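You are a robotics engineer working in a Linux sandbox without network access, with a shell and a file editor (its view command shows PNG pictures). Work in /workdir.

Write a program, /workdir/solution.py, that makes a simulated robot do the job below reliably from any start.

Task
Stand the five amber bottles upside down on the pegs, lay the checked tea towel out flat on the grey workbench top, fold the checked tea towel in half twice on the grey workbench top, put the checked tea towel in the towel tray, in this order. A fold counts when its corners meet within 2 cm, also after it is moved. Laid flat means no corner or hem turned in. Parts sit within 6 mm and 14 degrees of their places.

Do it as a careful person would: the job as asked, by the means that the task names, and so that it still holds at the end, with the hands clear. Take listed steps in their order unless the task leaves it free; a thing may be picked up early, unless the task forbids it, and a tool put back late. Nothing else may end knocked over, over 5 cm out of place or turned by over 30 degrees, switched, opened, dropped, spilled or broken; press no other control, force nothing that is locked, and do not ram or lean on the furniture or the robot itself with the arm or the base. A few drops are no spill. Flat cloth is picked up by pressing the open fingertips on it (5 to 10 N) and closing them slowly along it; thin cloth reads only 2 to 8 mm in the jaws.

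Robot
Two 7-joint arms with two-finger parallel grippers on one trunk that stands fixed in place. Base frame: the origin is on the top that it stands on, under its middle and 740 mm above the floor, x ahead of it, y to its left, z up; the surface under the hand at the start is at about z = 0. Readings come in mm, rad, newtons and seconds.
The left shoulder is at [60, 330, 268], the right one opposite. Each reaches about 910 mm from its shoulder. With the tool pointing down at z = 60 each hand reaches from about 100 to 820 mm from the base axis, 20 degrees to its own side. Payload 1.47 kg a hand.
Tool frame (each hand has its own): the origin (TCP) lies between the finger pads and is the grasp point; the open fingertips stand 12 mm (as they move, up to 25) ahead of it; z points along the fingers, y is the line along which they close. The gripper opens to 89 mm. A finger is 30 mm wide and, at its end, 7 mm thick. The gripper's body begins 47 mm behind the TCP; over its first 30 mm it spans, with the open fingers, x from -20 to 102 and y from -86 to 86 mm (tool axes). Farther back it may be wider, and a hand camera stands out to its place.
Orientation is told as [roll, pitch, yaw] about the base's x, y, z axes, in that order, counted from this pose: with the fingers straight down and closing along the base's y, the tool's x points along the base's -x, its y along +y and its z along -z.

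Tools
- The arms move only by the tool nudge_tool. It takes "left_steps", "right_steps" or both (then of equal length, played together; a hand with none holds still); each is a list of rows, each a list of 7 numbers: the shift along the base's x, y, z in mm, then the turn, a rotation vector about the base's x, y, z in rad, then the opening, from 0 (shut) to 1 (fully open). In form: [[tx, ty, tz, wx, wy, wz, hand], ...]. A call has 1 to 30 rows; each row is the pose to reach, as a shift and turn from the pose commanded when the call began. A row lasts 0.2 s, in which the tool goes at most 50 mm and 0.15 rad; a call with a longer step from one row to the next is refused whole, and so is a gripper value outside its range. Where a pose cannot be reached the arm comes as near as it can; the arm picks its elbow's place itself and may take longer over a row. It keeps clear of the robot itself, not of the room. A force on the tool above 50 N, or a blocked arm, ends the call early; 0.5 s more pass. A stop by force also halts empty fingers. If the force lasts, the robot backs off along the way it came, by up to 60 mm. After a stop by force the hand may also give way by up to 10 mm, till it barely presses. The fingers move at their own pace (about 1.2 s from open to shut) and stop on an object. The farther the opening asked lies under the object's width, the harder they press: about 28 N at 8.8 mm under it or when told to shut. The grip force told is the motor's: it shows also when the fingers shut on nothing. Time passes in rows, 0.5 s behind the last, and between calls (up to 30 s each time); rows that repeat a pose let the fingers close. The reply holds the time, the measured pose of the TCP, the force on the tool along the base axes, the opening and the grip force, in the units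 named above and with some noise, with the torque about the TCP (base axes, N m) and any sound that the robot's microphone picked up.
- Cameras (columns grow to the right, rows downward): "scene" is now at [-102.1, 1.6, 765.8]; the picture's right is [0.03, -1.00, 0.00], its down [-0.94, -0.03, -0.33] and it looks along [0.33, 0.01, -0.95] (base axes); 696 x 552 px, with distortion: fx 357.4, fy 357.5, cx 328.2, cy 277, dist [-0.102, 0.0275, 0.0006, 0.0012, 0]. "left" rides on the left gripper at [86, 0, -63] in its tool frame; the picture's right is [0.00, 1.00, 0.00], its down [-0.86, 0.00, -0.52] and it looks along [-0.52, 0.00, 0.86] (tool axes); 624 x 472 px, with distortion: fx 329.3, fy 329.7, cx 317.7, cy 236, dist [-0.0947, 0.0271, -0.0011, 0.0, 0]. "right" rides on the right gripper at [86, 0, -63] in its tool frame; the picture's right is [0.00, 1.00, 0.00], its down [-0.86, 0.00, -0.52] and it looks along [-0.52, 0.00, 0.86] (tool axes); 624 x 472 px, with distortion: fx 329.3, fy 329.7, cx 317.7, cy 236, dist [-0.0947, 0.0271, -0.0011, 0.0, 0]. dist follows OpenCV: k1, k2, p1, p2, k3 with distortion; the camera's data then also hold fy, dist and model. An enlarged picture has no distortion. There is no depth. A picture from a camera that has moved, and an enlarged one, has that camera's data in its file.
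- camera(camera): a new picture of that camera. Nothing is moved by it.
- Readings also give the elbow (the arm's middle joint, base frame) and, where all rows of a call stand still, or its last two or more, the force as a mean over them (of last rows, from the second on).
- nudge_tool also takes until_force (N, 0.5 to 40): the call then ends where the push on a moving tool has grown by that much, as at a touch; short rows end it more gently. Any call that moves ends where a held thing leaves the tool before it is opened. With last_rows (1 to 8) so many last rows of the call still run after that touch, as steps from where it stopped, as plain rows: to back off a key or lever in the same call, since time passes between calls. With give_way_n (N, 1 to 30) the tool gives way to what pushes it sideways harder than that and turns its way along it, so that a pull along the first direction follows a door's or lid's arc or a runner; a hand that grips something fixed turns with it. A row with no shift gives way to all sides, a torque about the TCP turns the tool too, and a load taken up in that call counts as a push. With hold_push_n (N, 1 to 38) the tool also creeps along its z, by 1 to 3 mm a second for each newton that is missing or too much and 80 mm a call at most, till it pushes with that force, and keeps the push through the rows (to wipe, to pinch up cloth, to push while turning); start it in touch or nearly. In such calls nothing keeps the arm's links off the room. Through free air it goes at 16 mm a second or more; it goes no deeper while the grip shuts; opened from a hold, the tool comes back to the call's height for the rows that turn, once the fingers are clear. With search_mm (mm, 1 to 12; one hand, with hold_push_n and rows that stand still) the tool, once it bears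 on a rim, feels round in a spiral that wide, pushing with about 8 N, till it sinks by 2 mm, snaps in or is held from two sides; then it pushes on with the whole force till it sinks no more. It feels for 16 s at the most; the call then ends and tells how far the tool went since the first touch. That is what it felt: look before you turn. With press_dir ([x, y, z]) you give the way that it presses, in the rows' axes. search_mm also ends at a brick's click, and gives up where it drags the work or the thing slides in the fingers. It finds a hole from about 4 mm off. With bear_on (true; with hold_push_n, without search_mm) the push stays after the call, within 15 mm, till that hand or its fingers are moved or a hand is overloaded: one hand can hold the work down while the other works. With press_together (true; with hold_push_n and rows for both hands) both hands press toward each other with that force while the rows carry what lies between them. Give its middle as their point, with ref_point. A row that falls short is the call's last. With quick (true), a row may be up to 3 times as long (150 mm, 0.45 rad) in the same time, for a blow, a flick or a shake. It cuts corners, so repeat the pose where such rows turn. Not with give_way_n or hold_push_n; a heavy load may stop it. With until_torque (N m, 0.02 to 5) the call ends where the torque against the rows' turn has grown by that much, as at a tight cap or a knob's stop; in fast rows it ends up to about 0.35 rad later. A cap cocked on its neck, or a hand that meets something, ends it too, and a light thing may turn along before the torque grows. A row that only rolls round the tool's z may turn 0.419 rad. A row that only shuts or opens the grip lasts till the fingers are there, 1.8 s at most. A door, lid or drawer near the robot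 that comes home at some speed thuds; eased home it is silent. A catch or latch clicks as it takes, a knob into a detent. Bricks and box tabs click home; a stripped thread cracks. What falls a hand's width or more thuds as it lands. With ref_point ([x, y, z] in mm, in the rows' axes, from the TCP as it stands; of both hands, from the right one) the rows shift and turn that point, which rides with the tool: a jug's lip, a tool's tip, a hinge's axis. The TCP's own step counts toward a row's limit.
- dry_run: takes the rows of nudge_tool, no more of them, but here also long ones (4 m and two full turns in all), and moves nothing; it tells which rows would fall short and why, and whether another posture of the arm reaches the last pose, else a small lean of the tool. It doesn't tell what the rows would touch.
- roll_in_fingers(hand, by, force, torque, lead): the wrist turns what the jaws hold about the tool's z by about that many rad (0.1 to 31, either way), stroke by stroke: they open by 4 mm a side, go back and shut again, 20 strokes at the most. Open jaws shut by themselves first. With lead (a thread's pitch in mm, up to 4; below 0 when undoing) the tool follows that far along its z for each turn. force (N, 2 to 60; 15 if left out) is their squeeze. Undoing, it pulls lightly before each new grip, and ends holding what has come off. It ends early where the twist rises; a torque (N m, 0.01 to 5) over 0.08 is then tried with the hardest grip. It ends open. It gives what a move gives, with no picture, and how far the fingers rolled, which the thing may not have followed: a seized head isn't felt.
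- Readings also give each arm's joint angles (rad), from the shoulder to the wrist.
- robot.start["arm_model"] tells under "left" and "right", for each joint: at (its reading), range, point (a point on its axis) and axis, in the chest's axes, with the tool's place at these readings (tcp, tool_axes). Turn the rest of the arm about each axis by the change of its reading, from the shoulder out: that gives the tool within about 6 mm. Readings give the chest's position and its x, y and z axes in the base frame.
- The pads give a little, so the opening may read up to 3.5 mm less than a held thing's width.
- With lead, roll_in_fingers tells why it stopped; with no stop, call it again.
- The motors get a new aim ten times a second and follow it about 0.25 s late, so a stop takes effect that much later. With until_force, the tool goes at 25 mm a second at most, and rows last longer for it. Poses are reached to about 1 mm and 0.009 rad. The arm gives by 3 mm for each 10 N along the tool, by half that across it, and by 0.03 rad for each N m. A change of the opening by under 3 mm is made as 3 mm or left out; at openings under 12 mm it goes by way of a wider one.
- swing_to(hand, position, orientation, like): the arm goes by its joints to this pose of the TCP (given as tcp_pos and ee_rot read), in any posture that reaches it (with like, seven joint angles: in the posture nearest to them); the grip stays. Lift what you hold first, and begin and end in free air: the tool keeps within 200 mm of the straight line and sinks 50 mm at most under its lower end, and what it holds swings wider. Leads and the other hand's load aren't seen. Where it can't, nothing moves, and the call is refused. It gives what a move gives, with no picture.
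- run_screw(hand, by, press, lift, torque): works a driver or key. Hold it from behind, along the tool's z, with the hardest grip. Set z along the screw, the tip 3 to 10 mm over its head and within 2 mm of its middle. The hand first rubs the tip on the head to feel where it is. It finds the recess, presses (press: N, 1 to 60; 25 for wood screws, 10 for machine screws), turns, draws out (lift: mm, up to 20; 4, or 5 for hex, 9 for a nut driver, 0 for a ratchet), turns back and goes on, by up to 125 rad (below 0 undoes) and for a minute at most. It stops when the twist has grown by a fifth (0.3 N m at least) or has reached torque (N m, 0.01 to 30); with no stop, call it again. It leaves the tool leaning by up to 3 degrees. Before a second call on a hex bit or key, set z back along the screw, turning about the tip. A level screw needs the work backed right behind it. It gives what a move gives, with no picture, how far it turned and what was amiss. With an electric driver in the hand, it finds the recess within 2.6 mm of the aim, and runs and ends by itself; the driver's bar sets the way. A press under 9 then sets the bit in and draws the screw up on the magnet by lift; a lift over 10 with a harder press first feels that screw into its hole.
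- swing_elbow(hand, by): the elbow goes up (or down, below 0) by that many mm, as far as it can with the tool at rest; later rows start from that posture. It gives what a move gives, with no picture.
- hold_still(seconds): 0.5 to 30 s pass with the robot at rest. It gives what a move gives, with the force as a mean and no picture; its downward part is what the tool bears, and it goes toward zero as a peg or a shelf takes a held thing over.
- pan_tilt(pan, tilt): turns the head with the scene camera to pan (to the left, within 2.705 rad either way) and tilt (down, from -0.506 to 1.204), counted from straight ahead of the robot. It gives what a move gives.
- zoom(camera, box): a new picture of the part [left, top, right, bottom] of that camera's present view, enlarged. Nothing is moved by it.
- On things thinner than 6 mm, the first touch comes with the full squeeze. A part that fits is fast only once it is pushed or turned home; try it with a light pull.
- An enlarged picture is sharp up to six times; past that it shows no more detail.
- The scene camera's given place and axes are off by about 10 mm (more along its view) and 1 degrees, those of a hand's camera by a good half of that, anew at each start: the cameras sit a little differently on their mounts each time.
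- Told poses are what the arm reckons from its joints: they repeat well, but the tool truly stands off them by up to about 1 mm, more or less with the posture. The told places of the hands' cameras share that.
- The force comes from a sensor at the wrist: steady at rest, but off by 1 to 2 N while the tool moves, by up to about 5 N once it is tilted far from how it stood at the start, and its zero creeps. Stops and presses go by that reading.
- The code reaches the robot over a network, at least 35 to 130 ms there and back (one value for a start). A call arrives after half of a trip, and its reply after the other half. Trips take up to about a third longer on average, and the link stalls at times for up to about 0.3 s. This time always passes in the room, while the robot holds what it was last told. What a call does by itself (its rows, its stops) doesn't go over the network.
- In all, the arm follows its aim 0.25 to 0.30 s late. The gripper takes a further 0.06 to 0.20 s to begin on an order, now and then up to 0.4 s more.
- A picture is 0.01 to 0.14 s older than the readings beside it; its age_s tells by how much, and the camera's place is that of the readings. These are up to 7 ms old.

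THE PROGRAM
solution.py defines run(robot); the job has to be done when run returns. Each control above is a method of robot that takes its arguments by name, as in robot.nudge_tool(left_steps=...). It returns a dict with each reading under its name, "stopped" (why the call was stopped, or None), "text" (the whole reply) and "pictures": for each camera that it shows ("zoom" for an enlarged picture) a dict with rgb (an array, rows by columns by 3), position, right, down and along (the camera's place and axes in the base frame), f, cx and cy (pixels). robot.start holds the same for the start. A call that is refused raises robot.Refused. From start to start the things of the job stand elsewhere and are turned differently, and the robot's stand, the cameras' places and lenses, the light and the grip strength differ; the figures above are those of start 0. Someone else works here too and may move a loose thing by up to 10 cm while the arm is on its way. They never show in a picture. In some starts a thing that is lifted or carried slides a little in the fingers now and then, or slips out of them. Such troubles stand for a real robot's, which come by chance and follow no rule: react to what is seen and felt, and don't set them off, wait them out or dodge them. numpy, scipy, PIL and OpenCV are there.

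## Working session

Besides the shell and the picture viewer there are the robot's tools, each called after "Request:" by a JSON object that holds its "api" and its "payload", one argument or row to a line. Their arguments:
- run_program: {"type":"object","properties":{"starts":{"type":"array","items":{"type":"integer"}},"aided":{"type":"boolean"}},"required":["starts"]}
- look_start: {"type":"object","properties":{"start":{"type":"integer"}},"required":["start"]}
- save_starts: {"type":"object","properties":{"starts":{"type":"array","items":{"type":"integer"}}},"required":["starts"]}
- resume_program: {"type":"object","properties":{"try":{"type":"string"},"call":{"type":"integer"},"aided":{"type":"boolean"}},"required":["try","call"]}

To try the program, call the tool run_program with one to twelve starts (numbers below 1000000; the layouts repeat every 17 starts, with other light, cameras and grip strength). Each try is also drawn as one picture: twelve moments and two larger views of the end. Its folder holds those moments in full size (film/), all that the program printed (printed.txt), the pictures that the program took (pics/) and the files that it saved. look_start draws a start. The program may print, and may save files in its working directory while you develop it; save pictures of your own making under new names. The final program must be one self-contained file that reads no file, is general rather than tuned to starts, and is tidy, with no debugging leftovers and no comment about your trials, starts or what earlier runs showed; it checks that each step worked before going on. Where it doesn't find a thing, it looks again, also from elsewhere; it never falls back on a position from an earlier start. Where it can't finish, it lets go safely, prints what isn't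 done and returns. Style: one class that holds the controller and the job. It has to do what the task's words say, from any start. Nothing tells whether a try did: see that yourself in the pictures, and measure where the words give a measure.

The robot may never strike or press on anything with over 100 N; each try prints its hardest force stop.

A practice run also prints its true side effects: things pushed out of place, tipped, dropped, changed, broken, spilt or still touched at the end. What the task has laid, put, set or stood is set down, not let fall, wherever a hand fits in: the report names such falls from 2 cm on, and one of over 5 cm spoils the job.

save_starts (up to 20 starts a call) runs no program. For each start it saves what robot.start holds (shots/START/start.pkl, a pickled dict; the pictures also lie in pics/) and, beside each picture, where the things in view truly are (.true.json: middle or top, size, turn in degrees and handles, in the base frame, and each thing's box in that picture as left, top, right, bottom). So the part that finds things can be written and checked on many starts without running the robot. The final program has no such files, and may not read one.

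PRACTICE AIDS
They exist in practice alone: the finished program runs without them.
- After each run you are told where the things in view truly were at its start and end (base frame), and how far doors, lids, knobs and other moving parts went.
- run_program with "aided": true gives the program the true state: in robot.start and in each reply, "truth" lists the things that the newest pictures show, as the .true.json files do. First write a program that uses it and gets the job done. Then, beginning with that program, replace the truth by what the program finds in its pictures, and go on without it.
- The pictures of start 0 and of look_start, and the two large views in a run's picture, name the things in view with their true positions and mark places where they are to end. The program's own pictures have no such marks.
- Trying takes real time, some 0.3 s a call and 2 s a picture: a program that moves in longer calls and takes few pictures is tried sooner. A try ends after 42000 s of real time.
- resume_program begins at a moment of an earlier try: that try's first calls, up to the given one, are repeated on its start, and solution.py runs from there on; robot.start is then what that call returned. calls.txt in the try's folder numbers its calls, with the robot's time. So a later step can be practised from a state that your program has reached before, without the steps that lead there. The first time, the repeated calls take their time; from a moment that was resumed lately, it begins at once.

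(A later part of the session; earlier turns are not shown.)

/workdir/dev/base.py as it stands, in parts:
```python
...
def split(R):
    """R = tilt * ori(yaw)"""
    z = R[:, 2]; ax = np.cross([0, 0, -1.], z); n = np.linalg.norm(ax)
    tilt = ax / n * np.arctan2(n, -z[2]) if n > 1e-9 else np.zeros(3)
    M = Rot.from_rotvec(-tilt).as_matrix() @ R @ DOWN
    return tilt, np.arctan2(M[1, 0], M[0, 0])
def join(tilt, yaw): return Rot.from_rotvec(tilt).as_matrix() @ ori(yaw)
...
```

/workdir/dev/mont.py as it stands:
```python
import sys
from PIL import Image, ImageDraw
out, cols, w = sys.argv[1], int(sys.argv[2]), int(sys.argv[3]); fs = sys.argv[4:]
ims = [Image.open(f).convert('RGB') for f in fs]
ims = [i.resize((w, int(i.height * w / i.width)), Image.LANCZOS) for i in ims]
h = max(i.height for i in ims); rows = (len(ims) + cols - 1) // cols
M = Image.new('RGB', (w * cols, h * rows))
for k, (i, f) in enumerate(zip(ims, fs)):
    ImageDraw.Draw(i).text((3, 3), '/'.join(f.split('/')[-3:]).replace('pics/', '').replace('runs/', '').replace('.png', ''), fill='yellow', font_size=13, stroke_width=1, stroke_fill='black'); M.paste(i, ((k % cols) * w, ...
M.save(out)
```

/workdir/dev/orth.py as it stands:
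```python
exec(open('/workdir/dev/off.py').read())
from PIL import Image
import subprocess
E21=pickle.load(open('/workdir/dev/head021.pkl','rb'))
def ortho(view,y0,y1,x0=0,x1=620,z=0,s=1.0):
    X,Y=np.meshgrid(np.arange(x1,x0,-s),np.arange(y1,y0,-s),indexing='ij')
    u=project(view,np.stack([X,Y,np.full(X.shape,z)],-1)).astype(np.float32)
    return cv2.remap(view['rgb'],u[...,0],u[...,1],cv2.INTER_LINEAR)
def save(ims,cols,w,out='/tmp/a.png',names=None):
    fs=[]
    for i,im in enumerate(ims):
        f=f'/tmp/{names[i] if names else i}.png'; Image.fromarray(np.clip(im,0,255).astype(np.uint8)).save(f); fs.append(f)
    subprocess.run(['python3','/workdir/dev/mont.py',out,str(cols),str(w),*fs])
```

```bash
cd /workdir; cat src/e_bench.py src/y_oracle.py dev/mk.py dev/sub.py dev/ev.sh dev/p.sh dev/fl.py dev/v.py
```

```text
    # ------------------------------------------------------------ the bench and the tray

    def park(self, hands=HANDS):
        """Takes the hands out of the head's view of the lane, first the one whose place there is free."""
        poses = {hand: self.over(hand, [470, self.lane + SIDE[hand] * 290, 320], PI - SIDE[hand] * 1.2) for hand in hands}
        for hand in sorted(hands, key=lambda hand: -norm(poses[hand][0] - self.place(OTHER[hand]))):
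            self.ascend([hand], 205)
            if norm(self.place(hand) - poses[hand][0]) > 10 and not self.attempt_swing(hand, poses[hand]):
                self.go(**{hand: [poses[hand]]})

    def find_tray(self):
        """Updates the tray's place and angle; tells whether it was seen."""
        rough = fit_tray(self.look("scene"), self.grey) if self.tray is None else self.tray
        if rough is None:
            return False
        view = self.zoom([[*(rough[:2] + 260 * np.array([x, y])), 0] for x in (-1, 1) for y in (-1, 1)])
        tray = fit_tray(view, self.grey, rough)
        self.log("tray", None if tray is None else tray * [1, 1, 57.3])  # DEV
        if tray is not None:
            self.tray = tray
        return tray is not None

    def move_tray(self, goal):
        """Slides the tray by its far wall to this place and angle."""
        def at_wall(tray, z, width=None):
            return np.r_[tray[:2] + (TRAY_SIZE[0] / 2 - 2) * toward(tray[2]), z], tool_axes(tray[2] + SIDE[hand] * PI / 2), width

        hand, before = "left", self.tray
        for _ in range(3):
            self.swing(hand, self.over(hand, at_wall(self.tray, 220)[0], SIDE[hand] * PI / 2))
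            self.go(rest=1, **{hand: [at_wall(self.tray, 62, 32)]})
            if self.attempt(6, options=dict(until_force=6), **{hand: [at_wall(self.tray, 36)]}):
                self.grip(hand, 0)
                if self.holds(hand):
                    self.attempt(6, 1, dict(until_force=15), **{hand: [at_wall(goal, 36)]})
                self.grip(hand, 26)
            self.park()
            if self.find_tray() and norm((self.tray - goal) * [1, 1, 150]) < 12:
                break
        self.tray_shift += self.tray - before

    def widen_lane(self):
        """Slides the tray aside where the lane is too narrow to turn the towel in; tells whether it had to."""
        narrow = self.find_tray() and self.left_bound() < self.right_bound + LANE_WIDTH - 10
        if narrow:
            self.move_tray(np.array([self.tray[0], max(self.tray[1], self.right_bound + LANE_WIDTH + TRAY_SIZE[1] / 2), 0.0]))
        return narrow

    def return_tray(self, least):
        """Slides the tray back by as much as it was moved, but keeps its right wall beyond this y."""
        if self.find_tray():
            goal = self.tray - self.tray_shift
            if tray_rim(goal)[0][:, 1].min() < least:
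                goal[1:] = max(goal[1], least + TRAY_SIZE[1] / 2), 0.0
            if norm((self.tray - goal) * [1, 1, 90]) > 30:
                self.move_tray(goal)

    def left_bound(self):
        return tray_rim(self.tray)[0][:, 1].min()

    def survey_bench(self):
        """Finds the far edge, the tray and a free lane for the towel."""
        for shift in (0, 120, -240):
            self.lane += shift
            self.park()
            self.head = self.look("scene")
            self.grey = usual_grey(plan_view(self.head)[300:1100, 280:500])
            if self.find_tray():
                break
        else:
            raise RuntimeError("the tray was not found")
        view = self.zoom([[x, self.tray[1] + y, 0] for x in (60, 600) for y in (-650, -100)])
        self.edge = bench_edge(plan_view(view), self.grey)
        things = [pixels + PLAN_ORIGIN for pixels in blobs(morph(wood_mask(plan_view(view, BOARD_HEIGHT), self.grey), cv2.MORPH_OPEN, 2), 1500)]
        things = np.vstack(things + [rack_block(self.rack)[:, :2]])
        self.right_bound = things[(things[:, 0] < self.edge - 4) & (things[:, 1] < self.tray[1]), 1].max(initial=BASE["right"][1] + BASE_RADIUS)
        least = self.right_bound + TOWEL_WIDTH / 2 + 25
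        while clearance(np.array([335, least - 145, 25]), tool_axes(-PI / 2), 46, self.rack, self.standing(), False) < 6:
            least += 3
        self.lane = min(least, BASE["left"][1] - BASE_RADIUS - TOWEL_WIDTH / 2 + 3)
        self.log("bench", self.edge, self.right_bound, self.lane)  # DEV

    # ------------------------------------------------------------ finding the towel

    def look_alikes(self):
        """Points round each white or reddish thing that may border on the towel in the head's view."""
        ring = np.c_[toward(np.arange(0, 6.3, 0.3)).T, np.zeros(21)]
        ball = np.vstack([np.roll(ring, shift, 1) for shift in range(3)])
        things = [np.vstack([rack_block(self.rack)] + [foot + 20 * ring for foot, _ in self.standing()])]
        for hand in HANDS:
            places, ways = arm_pose(self.arms[hand], self.joints(hand))[2:]
            upper_arm = [places[1] + share * (places[2] - places[1]) - aside * ways[1] for share, aside in ((0, 62), (0.25, 50), (0.5, 0))]
            things += [np.vstack([np.r_[BASE[hand], z] + BASE_RADIUS * ring for z in (8, places[1, 2])]),
                       np.vstack([place + 66 * ball for place in upper_arm])]
        return things

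    def see_towel(self, middle=None, reach=235, z=1.0):
        """The towel as the head sees it round this y, by default in the lane; None where it isn't there."""
        middle = self.lane if middle is None else middle
        view = self.zoom([[x, middle + y, 0] for x in (40, 590) for y in (-reach, reach)])
        plan = plan_view(view, z)
        for points in self.look_alikes():
            shade = on_plane(view, project(view, points), z)[:, :2] - PLAN_ORIGIN
            cv2.fillConvexPoly(plan, cv2.convexHull(shade.astype(np.int32)), (0, 0, 0))
        towel = towel_view(plan, self.grey, self.edge)
        self.note(towel)  # DEV
        return towel

    def watch_towel(self, reach=235):
        towel = self.see_towel(reach=reach)
        if towel is None:
            raise RuntimeError("the towel is out of sight")
        return towel

    def find_towel(self, middle=None, z=1.0):
        """Looks for the towel with the hands out of the way: where it should be, then over the whole bench."""
        self.park()
        middle = self.lane if middle is None else middle
        towel = self.see_towel(middle, z=z)
        if towel and np.abs(towel["outline"][:, 1] - middle).max() < 228:
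            return towel
        for shift in (0, 250, -250):
            for hand in HANDS[:2 * bool(shift)]:
                self.swing(hand, self.over(hand, [430, SIDE[hand] * 330 + shift, 380], PI))
            towel = self.see_towel(50, 650, z)
            if towel:
                return self.see_towel(towel["outline"][:, 1].mean(), 300, z) or towel
        raise RuntimeError("the towel was not found")

    def outside_tray(self, points):
        """How far each point lies outside the tray."""
        return (np.abs((points - self.tray[:2]) @ np.c_[toward(self.tray[2]), toward(self.tray[2] + PI / 2)]) - TRAY_SIZE / 2).max(1)

    def room_to_pinch(self, place, yaw, width):
        """The least gap between a pinching hand and the rack, the bottles, the tray's walls and the bench's edge."""
        tips = place + np.array([side * (width / 2 + 4) * toward(yaw + PI / 2) + along * toward(yaw) for side in (1, -1) for along in (-12, 12)])
        outside = self.outside_tray(tips) + 2
        return min(clearance(np.r_[place, finger_lead(width)], tool_axes(yaw), width, self.rack, self.standing(), False),
                   max(outside.min(), -outside.max()) - 6, self.edge - place[0] - 10)

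    def pinch_choices(self, hand, tip, inward, depth, width, swivels, twist=1.1):
        """Ways (cost, place, yaw, opening) to pinch so deep inside a tip, closing along inward turned by a swivel."""
        place = tip + depth * toward(inward)
        choices = []
        for swivel in swivels:
            for yaw in (inward + swivel + PI / 2, inward + swivel - PI / 2):
                room = min(self.room_to_pinch(place, yaw, width), self.reach_margin(hand, np.r_[place, 25], tool_axes(yaw)) + 12,
                           self.reach_margin(hand, *self.over(hand, [*place, 160], yaw)[:2]) + 12)
                if room > 4:
                    choices.append((abs(swivel - swivels[0]) + 0.3 * abs(wrap(yaw - SIDE[hand] * twist)), place, yaw, width))
        return choices

    def loose_corner(self, hand, tried):
        """A pinch at the likeliest corner of the lying towel, else in its middle."""
        towel = self.find_towel()
        middle = np.array(np.unravel_index(towel["distance"].argmin(), towel["distance"].shape))[::-1] + PLAN_ORIGIN
        return [(doubt + cost + norm(tip - BASE[hand]) / 200, *grasp) for doubt, tip, inward in outline_corners(towel) + [(6, middle, 0.0)]
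                for cost, *grasp in self.pinch_choices(hand, tip, inward, 38, 70, (0, 0.5, -0.5, 0.9, -0.9))]

    def trailing_corner(self, hand, tried):
        """A pinch at the end of the towel that the other hand has dragged last."""
        towel, holder = self.see_towel(), self.place(OTHER[hand])[:2]
        lying = [point for point in towel["outline"] if point[0] < self.edge - 50 and point[1] > self.right_bound - 40] if towel else []
        if len(lying) < 30 or norm(lying - holder).max() < 185:
            return []
        tip = lying[norm(lying - holder).argmax()]
        inward = unit(towel["outline"][norm(towel["outline"] - tip) < 50].mean(0) - tip) + unit(holder - tip)
        return self.pinch_choices(hand, tip, heading(inward), *((38, 70) if tried else (26, 54)), (0, 0.4, -0.4), 3.9)

    def flap_corner(self, hand, tried):
        """A pinch at the corner that shares a short side with the one in the other hand."""
        towel = self.see_towel(reach=260)
        return [(doubt + cost, *grasp) for doubt, tip, inward in (flap_tips(towel, self.fingertips(OTHER[hand])[:2]) if towel else []) if doubt < 7.5
                for cost, *grasp in self.pinch_choices(hand, tip, inward, *((42, 54) if tried else (37, 46)), (PI / 2, PI / 4, 3 * PI / 4))]


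# ======== truth logging for development
YC = [15, -65, 74, 60, 92, 55, 60, 63, -47, 55, 28, -31, 55, 70, -37, 112, 52]
def thing(job, name, key='centre'):
    for t in getattr(job, 'truth', []):
        if name in t['name'] and key in t: return t
def _note(self, towel):
    t = thing(self, 'checked')
    if t: c = np.array(t['own_corners']); self.log('T', c.astype(int).tolist(), t.get('lies_open'), 'spread %.1f' % norm(c[:, None] - c[None]).max())
def _peek(self, tag):
    if not self.robot.start.get('truth'): return
    self.tag = tag; self.look('scene')
    t = thing(self, 'checked')
    if t: self.log('P', tag, np.array(t['own_corners']).astype(int).tolist(), *[v for h in HANDS for v in ((self.place(h) + 25 * self.pose(h)[1][:, 2]).round().astype(int).tolist(), self.gap(h))])
Job.note, Job.peek = _note, _peek
"""mk.py v|q starts : kinematic dry run of solution.py (x4) with an ideal towel"""
import sys, os, traceback; sys.path.insert(0, '/workdir/dev'); from kin import *; from lay import things
import cv2
g = {}; exec(open('/workdir/solution.py').read(), g); os.chdir('/tmp'); J = g['Job']; globals().update({k: v for k, v in g.items() if k[0] != '_'})
def poly(c):
    c = np.array(c, float); m = np.zeros(PLAN_SIZE[::-1], np.uint8); cv2.fillPoly(m, [(c - PLAN_ORIGIN).round().astype(np.int32)], 1)
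    o = np.vstack([np.linspace(a, b, int(norm(a - b)) + 1)[:-1] for a, b in zip(c, np.roll(c, -1, 0))])
    return dict(outline=o, distance=signed_distance(m), red=np.zeros(m.shape, np.float32))
def rect(x0, x1, y0, y1): return poly([[x0, y0], [x1, y0], [x1, y1], [x0, y1]])
def stack(): return [f.name for f in traceback.extract_stack()]
def see(self, middle=None, reach=235, z=1.0):
    s = stack(); y = self.lane; ph = getattr(self, 'ph', 0); dy = -100 * (self.robot.k % 17 in (1, 8, 11, 14))
    out = 'push_out' in s
    if 'fold_over' in s and not out: return rect(288, 500, y - 157, y + 157) if ph == 2 else rect(335, 500, y - 114, y + 114)
    if ph == 0: return poly(np.array([[270, -32], [354, 159], [220, 238], [157, 29]]) + [0, dy])
    end = min(y, 65)
    if ph == 1: return poly([[110, end - 140], [550 if out else 530, y - 130], [550 if out else 530, y + 175], [110, end + 150]])
    if ph == 2: return rect(80 + 16 * out, 535 + 16 * out, y - 157, y + 157)
    if ph == 3: return rect(288, 515, y - 157, y + 157)
    if ph == 4: return rect(216 + 21 * out, 530 + 21 * out, y - 114, y + 114)
    if ph == 5: return rect(335 + 62 * out, 492 + 62 * out, y - 114, y + 114)
    return poly([self.tray[:2] + a * toward(self.tray[2]) + b * toward(self.tray[2] + PI / 2) for a, b in ((-28, -114), (128, -114), (128, 114), (-28, 114))])
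J.see_towel = see
def wrapstep(name, ph):
    f = getattr(J, name)
    def h(self, t, *a): self.robot.ph = name; f(self, t, *a); self.ph = ph
    setattr(J, name, h)
for i, n in enumerate(('spread', 'spread_again', 'fold_across', 'turn_towel', 'fold_along', 'stow')): wrapstep(n, i + 1)
J.loose_corner = lambda self, hand, tried: self.find_towel() and self.pinch_choices(hand, np.array([270., -32 - 100 * (self.robot.k % 17 in (1, 8, 11, 14))]), 1.1, 38, 70, (0, .5, -.5, .9, -.9))
J.trailing_corner = lambda self, hand, tried: self.pinch_choices(hand, np.array([290., self.lane + 70 * SIDE[hand]]), heading(self.place(OTHER[hand])[:2] - [290, self.lane + 70 * SIDE[hand]]), 26, 54, (0, .4, -.4), 3.9)
FLAP = os.environ.get('FLAP', 'right')
def fake_tips(towel, holder):
    side = 1 if holder[1] > JOB.lane + 38 else -1
    if side != SIDE[FLAP]: return []
    tip = np.array([float(os.environ.get('TIPX', 310)), JOB.lane + 38 + side * float(os.environ.get('TIPY', 25))])
    return [(1.0, tip, heading(holder - tip) - side * PI / 4)]
g['flap_tips'] = fake_tips
def get(job, n): return [t for t in job.robot.truth if n in t['name']][0]
def find_tray(self):
    if self.tray is None: t = get(self, 'tray'); self.tray = np.array([*t['top'][:2], np.radians(t['yaw'] - 90)])
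    return True
J.find_tray = find_tray
_mt = J.move_tray
def mt(self, goal):
    print('   move tray', (self.tray * [1, 1, 57.3]).round(), (goal * [1, 1, 57.3]).round()); ph = self.robot.ph; self.robot.ph = 'tray'
    old = self.park
    def park(*a): old(*a); self.tray = goal
    self.park = park; _mt(self, goal); del self.park; self.robot.ph = ph
J.move_tray = mt
g['bench_edge'] = lambda *a: 535.5
_blobs = g['blobs']
def fake_blobs(mask, least):
    if 'survey_bench' not in stack(): return _blobs(mask, least)
    t = get(JOB, 'board') if JOB.robot.k != 1 else dict(centre=np.array([360, -372]), size=[290, 254], yaw=90); a = np.radians(t['yaw'])
    return [np.array([t['centre'][:2] + sx * t['size'][0] / 2 * toward(a) + sy * t['size'][1] / 2 * toward(a + PI / 2) for sx in (-1, 1) for sy in (-1, 1)]) - PLAN_ORIGIN]
g['blobs'] = fake_blobs
def cal(self):
    global JOB; JOB = self; self.robot.job = self
    for hand in HANDS: self.swing(hand, self.over(hand, [470, SIDE[hand] * 340, 300], PI))
    self.head = self.look('scene')
J.calibrate_head = cal
J.peek = lambda *a: None
J.log = lambda self, *a: a[0] in ('bench', 'TROUBLE', 'straighten', 'pinch', 'too close') and print('  ', *[np.round(x, 2) if not isinstance(x, str) else x for x in a])
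_st = J.stretch
def stretch(self, most): return _st(self, min(most, 430) if most > 400 else 240)
J.stretch = stretch
if os.environ.get('UPPER'): g['UPPER_FLAP'] = float(os.environ['UPPER'])
def watch(m):
    job = getattr(m, 'job', None); out = {}
    if job is None or job.rack is None: return out
    for h in HANDS:
        t, R = m.arm[h].fk(m.q[h])[:2]
        balls = hand_balls(m.w[h]); pts = t + balls[:, :3] @ R.T
        c = clearance(t + [0, 0, 0], R, m.w[h], job.rack, job.standing(), False) if t[0] < 480 or t[2] > 60 else 99
        if c < 10: out['CLEAR ' + h] = round(c)
        P = m.arm[h].fk(m.q[h])[2]
        col = min(segment_distance(p[None], P[1] * [1, 1, 0], P[1])[0] - r - 63 for p, r in zip(pts, balls[:, 3]))
        er = elbow_room(job.arms[h], m.q[h])
        if er < 15: out['ROOM ' + h] = round(er)
        if col < 10: out['BASE ' + h] = round(col)
        if job.tray is not None and m.ph != 'tray':
            q = np.abs((pts[:, :2] - job.tray[:2]) @ np.c_[toward(job.tray[2]), toward(job.tray[2] + PI / 2)]) - TRAY_SIZE / 2
            d = np.hypot(np.where(q.max(1) > 0, norm(np.maximum(q, 0)), np.maximum(0, -q.max(1) - 4)), np.maximum(0, pts[:, 2] - 25)) - balls[:, 3]
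            if d.min() < 5: out['TRAY ' + h] = round(d.min())
    return out
for k in sys.argv[2:]:
    print('==', k); m = Mock(int(k), sys.argv[1] == 'v'); m.k = int(k); m.ph = ''; m.watch = watch; m.truth = m.start['truth'] = things(int(k)); g['LOG'].clear(); g['run'](m); print('calls', m.n, 'time', round(m.t))
def sub(f, *pairs):
    s=open('/workdir/src/'+f).read()
    for a,b in zip(pairs[::2],pairs[1::2]):
        if isinstance(a,tuple):
            i=s.index(a[0]); j=s.index(a[1],i) if a[1] else len(s); s=s[:i]+b+s[j:]
        else:
            assert s.count(a)==1,(f,a,s.count(a)); s=s.replace(a,b)
    open('/workdir/src/'+f,'w').write(s)
#!/bin/bash
# ev.sh run k : events only
grep "^   \(pinch\|diagonal\|short\|TROUBLE\|STATE\|straighten\|aim\|bench\|SPREAD\|lay\|try\)" /workdir/runs/$1_start$2/log.txt | sed 's/^   //; s/pinch \(.\)[a-z]* .*/p\1/; s/TROUBLE /!/; s/diagonal /D/; s/short /S/; s/STATE /=/; s/\.[0-9]*$//' | cut -c1-${3:-28} | tr '\n' ' '; echo
#!/bin/bash
# p.sh run k from to [cols]
awk -v a=$3 -v b=$4 '/^#/{n=substr($1,2)+0} n>=a&&n<=b' /workdir/runs/$1_start$2/log.txt | sed 's/ q\[[^]]*\]//g; s/the commanded pose.*far along as[^[]* \([lr]\[\)/\1/; s/the force on the tool changed by as much as was asked;/FORCE/; s/ r[0-9]* / /; s/\([0-9]\)\.\([0-9][0-9]\)[0-9]*/\1.\2/g' | cut -c1-${5:-200}
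"""fl.py run caller nth starts: towel pictures of a caller with outline, corners and truth"""
exec(open('/workdir/dev/tm.py').read().split("if __name__")[0])
import re
def lane(run,k):
    l=[x for x in open(f'/workdir/runs/{run}_start{k}/log.txt') if x.startswith('   bench')][0]; return float(l.split()[1]), float(l.split()[-1])
def truth(t):
    c=[x for x in t['truth'] if 'checked' in x['name'] and 'own_corners' in x]
    return np.array(c[0]['own_corners']) if c else None
def panel(run,k,t,g,sheet=False,x0=100,x1=620,hw=260):
    j=mkjob(k); e,y=lane(run,k); y=int(y); p=plan_view(mk(j,t)); tw=towel_view(p,g,e); im=draw(p,tw,y,sheet,x0,x1,hw); c=truth(t)
    if c is not None:
        for i,q in enumerate(c): cv2.putText(im,str(i),(int(y+hw-1-q[1])-5,int(x1-1-q[0])+5),0,.7,(255,0,255) if q[2]<30 else (0,255,255),2)
    return im
def grey_of(run,k):
    T=shots(run,k); return bench_grey(mk(mkjob(k),[t for t in T if t['tag']=='survey_bench'][0]))
if __name__=='__main__':
    run=sys.argv[1]; ims=[]; names=[]
    for a in sys.argv[4:]:
        k,ns=a.split(':'); k=int(k); T=shots(run,k); g=grey_of(run,k)
        for n in ns.split(','):
            t=[t for t in T if t['n']==int(n)][0]; sh=sys.argv[3]=='s'; ims.append(panel(run,k,t,g,sh,20 if sh else 100)); names.append(f'{k}#{n}')
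    save(ims,int(sys.argv[2]),min(520,1900//int(sys.argv[2])),names=names)
import sys
args=sys.argv[1:]; sys.argv=['x']
exec(open('/workdir/dev/fl.py').read().split('\nif __name__')[0])
run=args[0]; x0,x1,dy0,dy1=map(int,args[2].split(',')); ims=[];names=[]
for a in args[3:]:
    k,ns=a.split(':'); k=int(k); T=shots(run,k); e,y=lane(run,k); j=mkjob(k)
    for n in ns.split(','):
        t=[t for t in T if t['n']==int(n)][0]; ims.append(ortho(mk(j,t),y+dy0,y+dy1,x0,x1,1,0.5)); names.append(f'{k}#{n}')
save(ims,int(args[1]),1900//int(args[1]),names=names)
```

```bash
cd /workdir; for k in 102 103 105 106 108 109 110 111 112 114 115 118; do echo -n "$k: "; dev/ev.sh 032 $k 34; done
```

```text
102: bench 537.6 -143.0 39 =0 pr pl D385 lay [] pr D379 lay [(1.8, 'right', 203), (2.0, 'r pl S183 =0 pr pl D455 lay [(2.7, 'left', 169)] pr D483 lay [(0.4, 'right', 246), (1.3, 'r pl D461 lay [(0.5, 'right', 240), (1.3, 'r pl pl D463 lay [(0.4, 'right', 246), (1.3, 'r pl S211 =1 =1 =2 aim [256.0, 261.0] [14.59, 14.18]  =3 =4 aim [338.17, 334.04] [15.61, 14.31 =5 =6 
103: bench 535.6 -219.38 -37 =0 pr pl D366 lay [(3.0, 'left', 160)] pr D422 lay [(1.6, 'right', 189), (2.2, 'r pl S186 =1 =1 =2 aim [259.02, 261.28] [12.41, 13.97 =3 =4 aim [340.0, 334.0] [17.28, 20.31]  =5 =6 
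105: bench 535.6 -116.0 66 =0 pr pr pl D468 lay [(0.7, 'left', 227), (1.1, 'le pr S241 =1 =2 aim [256.05, 255.01] [14.71, 17.97 =3 =4 aim [343.0, 335.07] [17.52, 16.55] =5 =6 
106: bench 537.6 -46.68 111 =0 pr pl D348 pr D393 lay [] pl D445 lay [(1.3, 'left', 206), (2.0, 'le pr S210 =0 pr pl D470 lay [(2.4, 'right', 174), (2.8, 'r pr D468 lay [(4.0, 'left', 185), (3.1, 'ri pl S207 =0 pr pl D427 lay [] pr D485 lay [] pl D479 lay [(0.9, 'left', 216), (2.1, 'le pr S262 =1 =2 aim [265.96, 259.65] [34.4, 16.31] =3 =4 aim [347.0, 343.84] [24.41, 19.14] =5 =6 
108: bench 534.6 -69.14 111 =0 pr pl D362 pr D377 lay [] pl D385 lay [(1.3, 'left', 199), (1.8, 'le pr D430 lay [(1.4, 'left', 197), (1.9, 'le pr D495 lay [(1.4, 'left', 194), (2.1, 'le pl S241 =0 pr pl D397 lay [(0.6, 'left', 243), (1.1, 'le pr D482 lay [(0.3, 'left', 244), (1.1, 'le pr S259 =0 pr pl D393 lay [(2.3, 'right', 173)] pr D390 lay [] pl D429 lay [(4.6, 'right', 185)] pl S193 =0 pr pl D334 pr D425 lay [(0.7, 'right', 241), (1.4, 'r pl D454 lay [(0.4, 'right', 246), (1.5, 'r pl D413 lay [(0.4, 'right', 251), (1.4, 'r pl S224 =1 =0 pr pl D369 lay [] pr D387 lay [] pl D374 lay [] 
109: bench 535.6 -114.8 67 =0 pr pl pl D344 pr D420 lay [] pl D467 lay [(0.3, 'left', 261), (1.2, 'le pr D471 lay [(1.0, 'left', 243), (1.4, 'le pl S240 =1 =2 aim [268.0, 265.0] [74.39, 18.12]  =3 =4 !the towel's edge was missed =0 pr pl D290 pr D468 lay [(2.0, 'left', 177), (2.9, 'le pl S215 =1 =2 aim [272.92, 268.0] [55.41, 18.74] =3 =4 aim [340.0, 342.0] [23.06, 18.68]  =5 =0 pl !no trailing corner was caught =0 pr !no trailing corner was caught =0 pr !no trailing corner was caught =0 pr !no trailing corner was caught =0 pr pl D235 
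110: bench 533.6 -240.0 -58 =0 pr pl D360 pr D369 lay [] pl D505 lay [(2.9, 'left', 207), (3.7, 'le pl S221 =1 =2 aim [258.55, 261.02] [13.2, 13.59] =3 =4 aim [339.96, 332.97] [20.79, 16.79 =5 =6 
111: bench 533.6 -150.0 32 =0 pr pl D389 lay [] pr D370 lay [] pl D414 lay [] pr D422 lay [] pl D520 lay [(0.4, 'left', 268), (1.0, 'le pr S271 =1 =1 =1 =0 pr pr !a pose was out of reach =1 !the towel's edge was missed =1 =1 =0 pr !stopped in row 5 (right hand): th =1 =1 =1 =0 pr pl D494 lay [(0.4, 'left', 261), (1.0, 'le pr pr S272 =1 =1 =2 !the towel's edge was missed =1 =1 =2 aim [256.0, 261.0] [19.97, 13.73]  =3 
112: bench 537.6 -121.0 61 =0 pr pl D383 lay [] pr D400 lay [] pl D375 lay [] pr D399 lay [] pl D430 lay [(4.9, 'left', 214)] pr D470 lay [(5.0, 'left', 220), (7.0, 'le pl S176 =0 pr pl D425 lay [] pr D507 lay [(2.9, 'right', 230)] pl S241 =1 =2 aim [253.06, 262.91] [14.55, 11.86 =3 =4 aim [343.69, 340.43] [15.16, 15.33 =5 =6 
114: bench 536.6 -119.0 63 =0 pr pl D376 lay [] pr D393 lay [(2.9, 'right', 174), (2.9, 'r pl S176 !stopped in row 23 (right hand): t =0 pr pl D421 lay [(0.2, 'left', 243), (1.1, 'le pr S250 =1 =2 aim [263.06, 264.0] [18.28, 17.46] =3 =4 aim [337.0, 333.0] [21.32, 17.8] 4 =5 =6 
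115: bench 530.6 -105.57 76 =0 pr pl D360 pr pr D427 lay [(0.8, 'left', 219), (1.3, 'le pr S209 =1 =2 aim [254.0, 251.4] [14.78, 13.52]  =3 =4 aim [342.0, 330.08] [16.18, 21.61] =5 =6 
118: bench 530.6 -110.0 72 =0 pr pl D350 pr D377 lay [(3.3, 'right', 170), (3.2, 'r pl S176 !a pose was out of reach =0 pr pl D294 pr D475 lay [(2.7, 'left', 186), (0.2, 'ri pl S213 =1 =1 =1 =0 pr pr pl D389 lay [(1.1, 'left', 259), (1.6, 'le pr S276 =1 =1 =1 =0 pr pr pr pl D399 lay [(2.0, 'left', 185), (2.3, 'le pr D496 lay [(3.1, 'left', 190)] pr S186 =1 =1 =1 =0 pr pr pl D395 lay [(1.7, 'left', 200), (2.2, 'le pr D508 lay [(2.1, 'left', 205), (2.3, 'le pr S218 =1 =1 =1 =0 pr !a pose was out of reach =1 
```

```bash
cd /workdir; cat dev/tm.py; cat dev/raw.py; ls runs | tail -40 | tr '\n' ' '; grep -h "^   state" runs/032_start{110,111,114,118}/log.txt | cut -c1-200
```

```text
"""tm.py run tags starts : towel outlines, corners"""
exec(open('/workdir/dev/orth.py').read())
def bench_grey(view):
    p=plan_view(view); return usual_grey(p[300:1100,280:500])
def crop(im,y0,y1,x0=20,x1=620): return np.ascontiguousarray(im[y0+600:y1+600,x0:x1].transpose(1,0,2)[::-1,::-1])
def draw(p,tw,y,sheet=False,x0=20,x1=620,hw=230):
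    im=crop(p,y-hw,y+hw,x0,x1); px=lambda q:(int(round(y+hw-1-q[1])),int(round(x1-1-q[0])))
    if tw is None: return im
    for q in tw['outline']: cv2.circle(im,px(q),0,(0,255,0))
    if sheet:
        for q in fit_sheet(tw)[0]: cv2.circle(im,px(q),3,(0,0,255))
    else:
        for d,t,a in outline_corners(tw):
            if d<4: cv2.line(im,px(t),px(t+25*toward(a)),(0,0,255),2); cv2.putText(im,'%.1f'%d,px(t-14*toward(a)),0,.6,(255,255,0),2)
    return im
if __name__=='__main__':
    run,tags=sys.argv[1:3]; ims=[]; names=[]
    for k in map(int,sys.argv[3:]):
        j=mkjob(k); T=shots(run,k); v=mk(j,[t for t in T if t['tag'] in('scene','bench')][0]); g=bench_grey(v); e=bench_edge(plan_view(v),g)
        for tag in tags.split(','):
            for t in [t for t in T if t['tag']==tag][-1:]:
                p=plan_view(mk(j,t)); tw=towel_view(p,g,e); y=YC[k%17]
                ims.append(draw(p,tw,y,tag in('rough','flat','fold1','fold2','lower'),*((120,560) if tag in('heap','tip','laid') else (20,620)))); names.append(f'{k}{tag}')
    save(ims,min(6,len(ims)),330 if len(ims)>4 else 460,names=names)
"""raw.py run cols w k:n,n ... : the pictures as taken"""
import sys,subprocess; sys.path.insert(0,'/workdir/dev'); from tag import *
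fs=[]
for a in sys.argv[4:]:
    k,ns=a.split(':'); T=shots(sys.argv[1],k)
    for n in ns.split(','):
        f=f'/tmp/{k}_{n}.png'; Image.open([t for t in T if t['n']==int(n)][0]['file']).save(f); fs.append(f)
subprocess.run(['python3','/workdir/dev/mont.py','/tmp/a.png',sys.argv[2],sys.argv[3],*fs])
029_start62 029_start63 029_start64 029_start66 030_start68 030_start69 030_start70 030_start71 030_start72 030_start73 030_start74 030_start75 030_start76 030_start77 030_start82 030_start83 031_start100 031_start85 031_start86 031_start87 031_start88 031_start89 031_start90 031_start91 031_start93 031_start95 031_start96 031_start99 032_start102 032_start103 032_start105 032_start106 032_start108 032_start109 032_start110 032_start111 032_start112 032_start114 032_start115 032_start118    state 2 [[130, -76], [297, -120], [418, 60], [212, 152]] [173.0, 216.7, 225.6, 242.4] [16.8, 2.6, 55.1, 13.1]
   state 2 [[98, -205], [548, -212], [552, 95], [98, 75]] [449.6, 306.7, 454.8, 279.9] [19.9, 6.8, 2.4, 20.1]
   state 2 [[64, -216], [519, -182], [499, 136], [44, 95]] [455.9, 318.8, 457.1, 311.8] [1.5, 8.6, 4.7, 6.4]
   state 3 [[246, -228], [474, -238], [490, 87], [254, 101]] [228.8, 325.2, 236.9, 329.4] [13.4, 4.4, 3.3, 11.0]
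   state 4 [[206, -173], [534, -169], [537, 62], [204, 56]] [328.1, 231.1, 333.0, 229.1] [4.1, 0.2, 11.2, 12.9]
   state 5 [[323, -171], [485, -172], [497, 57], [324, 58]] [162.0, 229.4, 173.0, 229.6] [2.7, 0.4, 8.6, 7.0]
   state 6 [[282, 192], [437, 186], [444, 408], [281, 414]] [154.9, 222.6, 163.5, 222.0] [14.5, 2.5, -1.0, 8.0]
   state 2 [[134, 24], [293, -18], [546, 110], [212, 253]] [164.3, 283.5, 364.1, 241.4] [16.3, 0.2, 191.6, 15.3]
   state 2 [[89, -115], [537, -153], [552, 166], [96, 191]] [449.5, 318.6, 457.2, 306.1] [3.6, 4.4, 15.9, 6.8]
   state 2 [[66, -128], [523, -99], [507, 217], [53, 189]] [458.1, 315.9, 454.4, 317.2] [2.4, -0.5, 4.2, 14.7]
   state 2 [[67, -126], [525, -119], [518, 199], [62, 192]] [458.0, 317.8, 456.4, 318.7] [0.7, 2.7, 12.6, 0.8]
   state 2 [[45, -126], [504, -129], [508, 188], [54, 192]] [458.5, 317.5, 454.2, 317.9] [2.4, 2.3, 2.5, 12.2]
   state 2 [[46, -126], [504, -129], [508, 189], [53, 192]] [458.6, 317.8, 455.0, 317.9] [3.6, 2.7, 2.7, 12.5]
   state 2 [[90, -131], [551, -127], [535, 189], [95, 187]] [460.1, 316.3, 440.0, 318.1] [3.5, 3.6, 2.7, 12.5]
   state 2 [[49, -125], [504, -150], [515, 168], [62, 189]] [456.7, 318.3, 453.8, 314.1] [1.7, 4.0, 10.3, 1.6]
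   state 2 [[46, -125], [504, -125], [508, 191], [54, 191]] [458.0, 315.8, 454.6, 316.3] [2.3, 3.0, 2.4, 12.2]
   state 2 [[46, -125], [504, -125], [508, 191], [53, 191]] [457.7, 315.9, 455.0, 316.1] [2.3, 2.9, 3.4, 11.7]
   state 2 [[67, -127], [523, -114], [514, 204], [60, 188]] [456.9, 317.5, 453.8, 314.6] [1.6, 3.1, 10.3, 0.3]
   state 2 [[49, -129], [505, -136], [513, 182], [58, 187]] [456.2, 318.1, 454.6, 316.1] [0.9, 2.7, 2.0, 12.1]
   state 2 [[86, -126], [508, -126], [506, 191], [83, 191]] [422.1, 317.0, 423.0, 316.9] [2.0, 3.0, 10.1, -0.9]
   state 2 [[91, -117], [540, -134], [539, 185], [89, 186]] [449.6, 319.3, 450.0, 302.7] [-3.6, 4.8, 12.2, 7.9]
   state 2 [[49, -123], [506, -149], [521, 168], [67, 194]] [458.1, 317.4, 455.1, 318.0] [-0.2, 0.8, 2.6, 12.5]
   state 2 [[64, -127], [521, -130], [524, 188], [67, 192]] [457.3, 318.0, 456.8, 318.5] [1.1, 1.9, 9.2, 0.9]
   state 3 [[100, -132], [554, -125], [540, 188], [94, 188]] [453.9, 313.9, 445.9, 320.2] [0.9, 3.7, 12.0, 2.4]
   state 2 [[82, -123], [506, -127], [508, 190], [84, 192]] [424.2, 317.8, 424.1, 316.0] [-0.6, 2.7, 3.1, -0.9]
   state 2 [[66, -126], [523, -128], [523, 189], [67, 192]] [456.6, 317.3, 456.5, 318.1] [1.0, 1.3, 9.6, 0.6]
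   state 3 [[250, -137], [475, -142], [486, 177], [260, 184]] [225.7, 319.3, 225.6, 321.0] [0.1, 1.3, 0.0, 0.8]
   state 2 [[135, 24], [295, -18], [531, 118], [212, 251]] [165.3, 272.3, 346.0, 240.1] [16.0, 0.5, 172.5, 14.9]
   state 2 [[235, 18], [558, -15], [519, 260], [339, 169]] [324.5, 278.0, 201.2, 183.6] [53.8, 19.1, 24.5, 1.8]
   state 2 [[101, -80], [552, -96], [549, 225], [95, 216]] [451.4, 320.3, 453.9, 296.4] [-1.4, 5.0, 4.9, 3.6]
   state 2 [[74, -96], [529, -59], [509, 256], [53, 219]] [456.3, 315.3, 457.3, 315.1] [1.6, -0.2, 4.0, 8.5]
   state 3 [[255, -99], [480, -109], [502, 212], [267, 220]] [224.9, 321.8, 235.7, 319.9] [1.3, 0.2, 1.6, 8.1]
   state 4 [[217, -48], [547, -46], [541, 183], [214, 177]] [330.0, 229.1, 327.2, 225.0] [1.9, 1.1, -3.1, 0.9]
   state 5 [[333, -41], [497, -43], [501, 185], [338, 187]] [164.3, 228.6, 162.9, 227.8] [1.0, 2.6, 1.1, 2.4]
   state 6 [[347, 272], [503, 285], [477, 509], [325, 497]] [156.8, 225.5, 151.6, 226.0] [3.3, 1.1, -4.9, -0.1]
   state 2 [[135, 23], [293, -18], [538, 113], [209, 253]] [164.0, 277.4, 356.9, 241.5] [16.0, -0.1, 183.2, 15.3]
   state 2 [[349, -80], [517, -93], [413, 201], [278, 150]] [169.3, 312.0, 145.2, 240.6] [45.2, 39.3, 3.9, 5.8]
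   state 2 [[100, -81], [546, -76], [544, 247], [100, 200]] [446.6, 323.7, 446.3, 281.6] [28.9, 0.7, 24.7, 12.1]
   state 2 [[44, -90], [500, -108], [511, 206], [57, 228]] [456.0, 314.7, 454.2, 317.9] [0.2, 13.8, -1.1, 21.3]
   state 2 [[41, -80], [494, -120], [519, 196], [65, 237]] [454.0, 317.0, 456.1, 317.9] [16.9, 2.2, 16.8, 1.4]
   state 2 [[76, -90], [499, -92], [503, 225], [77, 230]] [422.6, 316.3, 425.2, 320.2] [0.1, 6.2, 3.3, 1.2]
   state 2 [[87, -105], [540, -78], [505, 237], [94, 201]] [454.3, 316.9, 412.7, 306.6] [5.4, 3.3, 20.2, -0.5]
   state 2 [[75, -88], [499, -90], [503, 226], [80, 231]] [424.8, 316.5, 422.9, 319.2] [1.8, 4.0, 4.8, -0.8]
   state 2 [[64, -90], [518, -61], [500, 255], [45, 229]] [455.2, 316.8, 456.0, 320.3] [2.1, 0.8, 20.8, -0.5]
   state 2 [[76, -89], [501, -94], [504, 223], [80, 230]] [424.6, 317.0, 424.1, 318.9] [0.4, 2.8, 1.0, 0.4]
   state 2 [[103, -40], [547, -86], [505, 229], [77, 192]] [446.5, 318.3, 429.6, 233.6] [10.5, 17.1, 19.8, 15.8]
   state 2 [[61, -89], [518, -79], [515, 235], [62, 229]] [457.5, 314.4, 452.7, 318.0] [0.5, 4.8, 2.6, 15.5]
   state 2 [[65, -101], [520, -69], [500, 247], [45, 218]] [455.9, 316.6, 456.1, 320.5] [4.2, 0.1, 15.4, 0.5]
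   state 2 [[77, -91], [500, -93], [501, 225], [77, 229]] [422.9, 317.3, 424.1, 319.8] [-0.3, 3.9, 1.0, 0.9]
   state 2 [[115, 11], [543, -114], [535, 211], [162, 260]] [445.9, 325.8, 375.8, 253.1] [14.3, 19.2, 13.6, 1.7]
   state 2 [[74, -78], [499, -104], [518, 210], [96, 241]] [426.0, 315.4, 422.5, 319.4] [1.5, 4.3, 2.7, 0.1]
   state 2 [[67, -88], [517, -91], [530, 226], [63, 232]] [450.4, 316.9, 466.5, 320.1] [1.3, 1.0, 16.6, 2.6]
   state 2 [[43, -85], [497, -111], [517, 205], [62, 234]] [454.7, 316.6, 456.0, 319.5] [0.1, 2.9, 2.2, 13.3]
   state 2 [[43, -85], [497, -110], [517, 205], [62, 234]] [455.0, 316.5, 456.1, 319.4] [-0.5, 2.9, 1.9, 13.3]
```

```bash
cd /workdir; cat > /tmp/t.py <<'E'
import re,sys
for k in (102,103,105,106,108,109,110,111,112,114,115,118):
    L=[l for l in open(f'runs/032_start{k}/log.txt')]
    cum=0; marks=[]; t=0
    for l in L:
        m=re.match(r'#(\d+) (\S+) \S+ t=([\d.]+) r(\d+)',l)
        if m: cum+=int(m[4]); t=float(m[3])
        elif l.startswith('   bench'): marks.append('B%d/%d'%(t,cum/60))
        elif l.startswith('   STATE'): marks.append('%s:%d/%d'%(l.split()[1],t,cum/60))
    print(k,' '.join(marks),'END %d/%d'%(t,cum/60))
E
python3 /tmp/t.py; grep -n "TROUBLE" runs/032_start{111,118,114}/log.txt | cut -c1-220
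```

```text
102 B255/14 0:260/14 0:415/40 1:661/79 1:701/82 2:745/86 3:782/90 4:805/92 5:847/95 6:924/104 END 924/104
103 B258/14 0:263/14 1:418/40 1:460/45 2:501/49 3:541/53 4:563/55 5:604/60 6:689/69 END 689/70
105 B259/14 0:265/14 1:396/35 2:438/39 3:477/43 4:499/45 5:541/50 6:607/58 END 607/58
106 B285/16 0:291/16 0:482/49 0:627/72 1:816/97 2:859/102 3:900/106 4:925/107 5:969/111 6:1055/118 END 1055/118
108 B251/14 0:257/14 0:540/62 0:683/83 0:865/109 1:1078/137 0:1125/141 END 1273/163
109 B291/16 0:297/16 1:555/60 2:604/64 3:650/69 4:671/71 0:707/73 1:847/92 2:892/97 3:932/101 4:955/103 5:998/106 0:1077/113 0:1157/124 0:1222/132 0:1285/141 0:1346/150 END 1423/164
110 B271/15 0:278/15 1:469/46 2:510/50 3:553/55 4:578/58 5:622/62 6:692/71 END 692/71
111 B257/15 0:263/15 1:540/62 1:582/66 1:625/70 0:666/74 1:698/75 1:734/78 1:778/82 0:821/85 1:837/86 1:884/90 1:927/94 0:970/98 1:1098/114 1:1140/118 2:1183/121 1:1219/123 1:1258/126 2:1300/130 3:1339/133 END 1362/135
112 B263/15 0:268/15 0:606/71 1:751/91 2:793/95 3:835/99 4:858/101 5:901/105 6:984/113 END 984/113
114 B270/14 0:276/15 0:434/42 1:541/59 2:578/63 3:620/67 4:643/69 5:685/73 6:768/82 END 768/82
115 B259/14 0:264/14 1:423/45 2:467/49 3:509/54 4:533/56 5:575/60 6:641/68 END 641/68
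118 B267/14 0:271/15 0:417/40 1:560/61 1:595/65 1:637/69 0:678/73 1:790/86 1:833/90 1:877/94 0:921/98 1:1090/118 1:1131/121 1:1177/125 0:1220/128 1:1379/146 1:1419/149 1:1463/153 0:1506/157 1:1523/158 END 1562/163
runs/032_start111/log.txt:433:   TROUBLE a pose was out of reach
runs/032_start111/log.txt:460:   TROUBLE the towel's edge was missed
runs/032_start111/log.txt:525:   TROUBLE stopped in row 5 (right hand): the arm was blocked (arm near the robot's body); the commanded pose is now the measured one
runs/032_start111/log.txt:727:   TROUBLE the towel's edge was missed
runs/032_start118/log.txt:297:   TROUBLE a pose was out of reach
runs/032_start118/log.txt:873:   TROUBLE a pose was out of reach
runs/032_start114/log.txt:295:   TROUBLE stopped in row 23 (right hand): the held thing left the tool; the commanded pose is now the measured one
```

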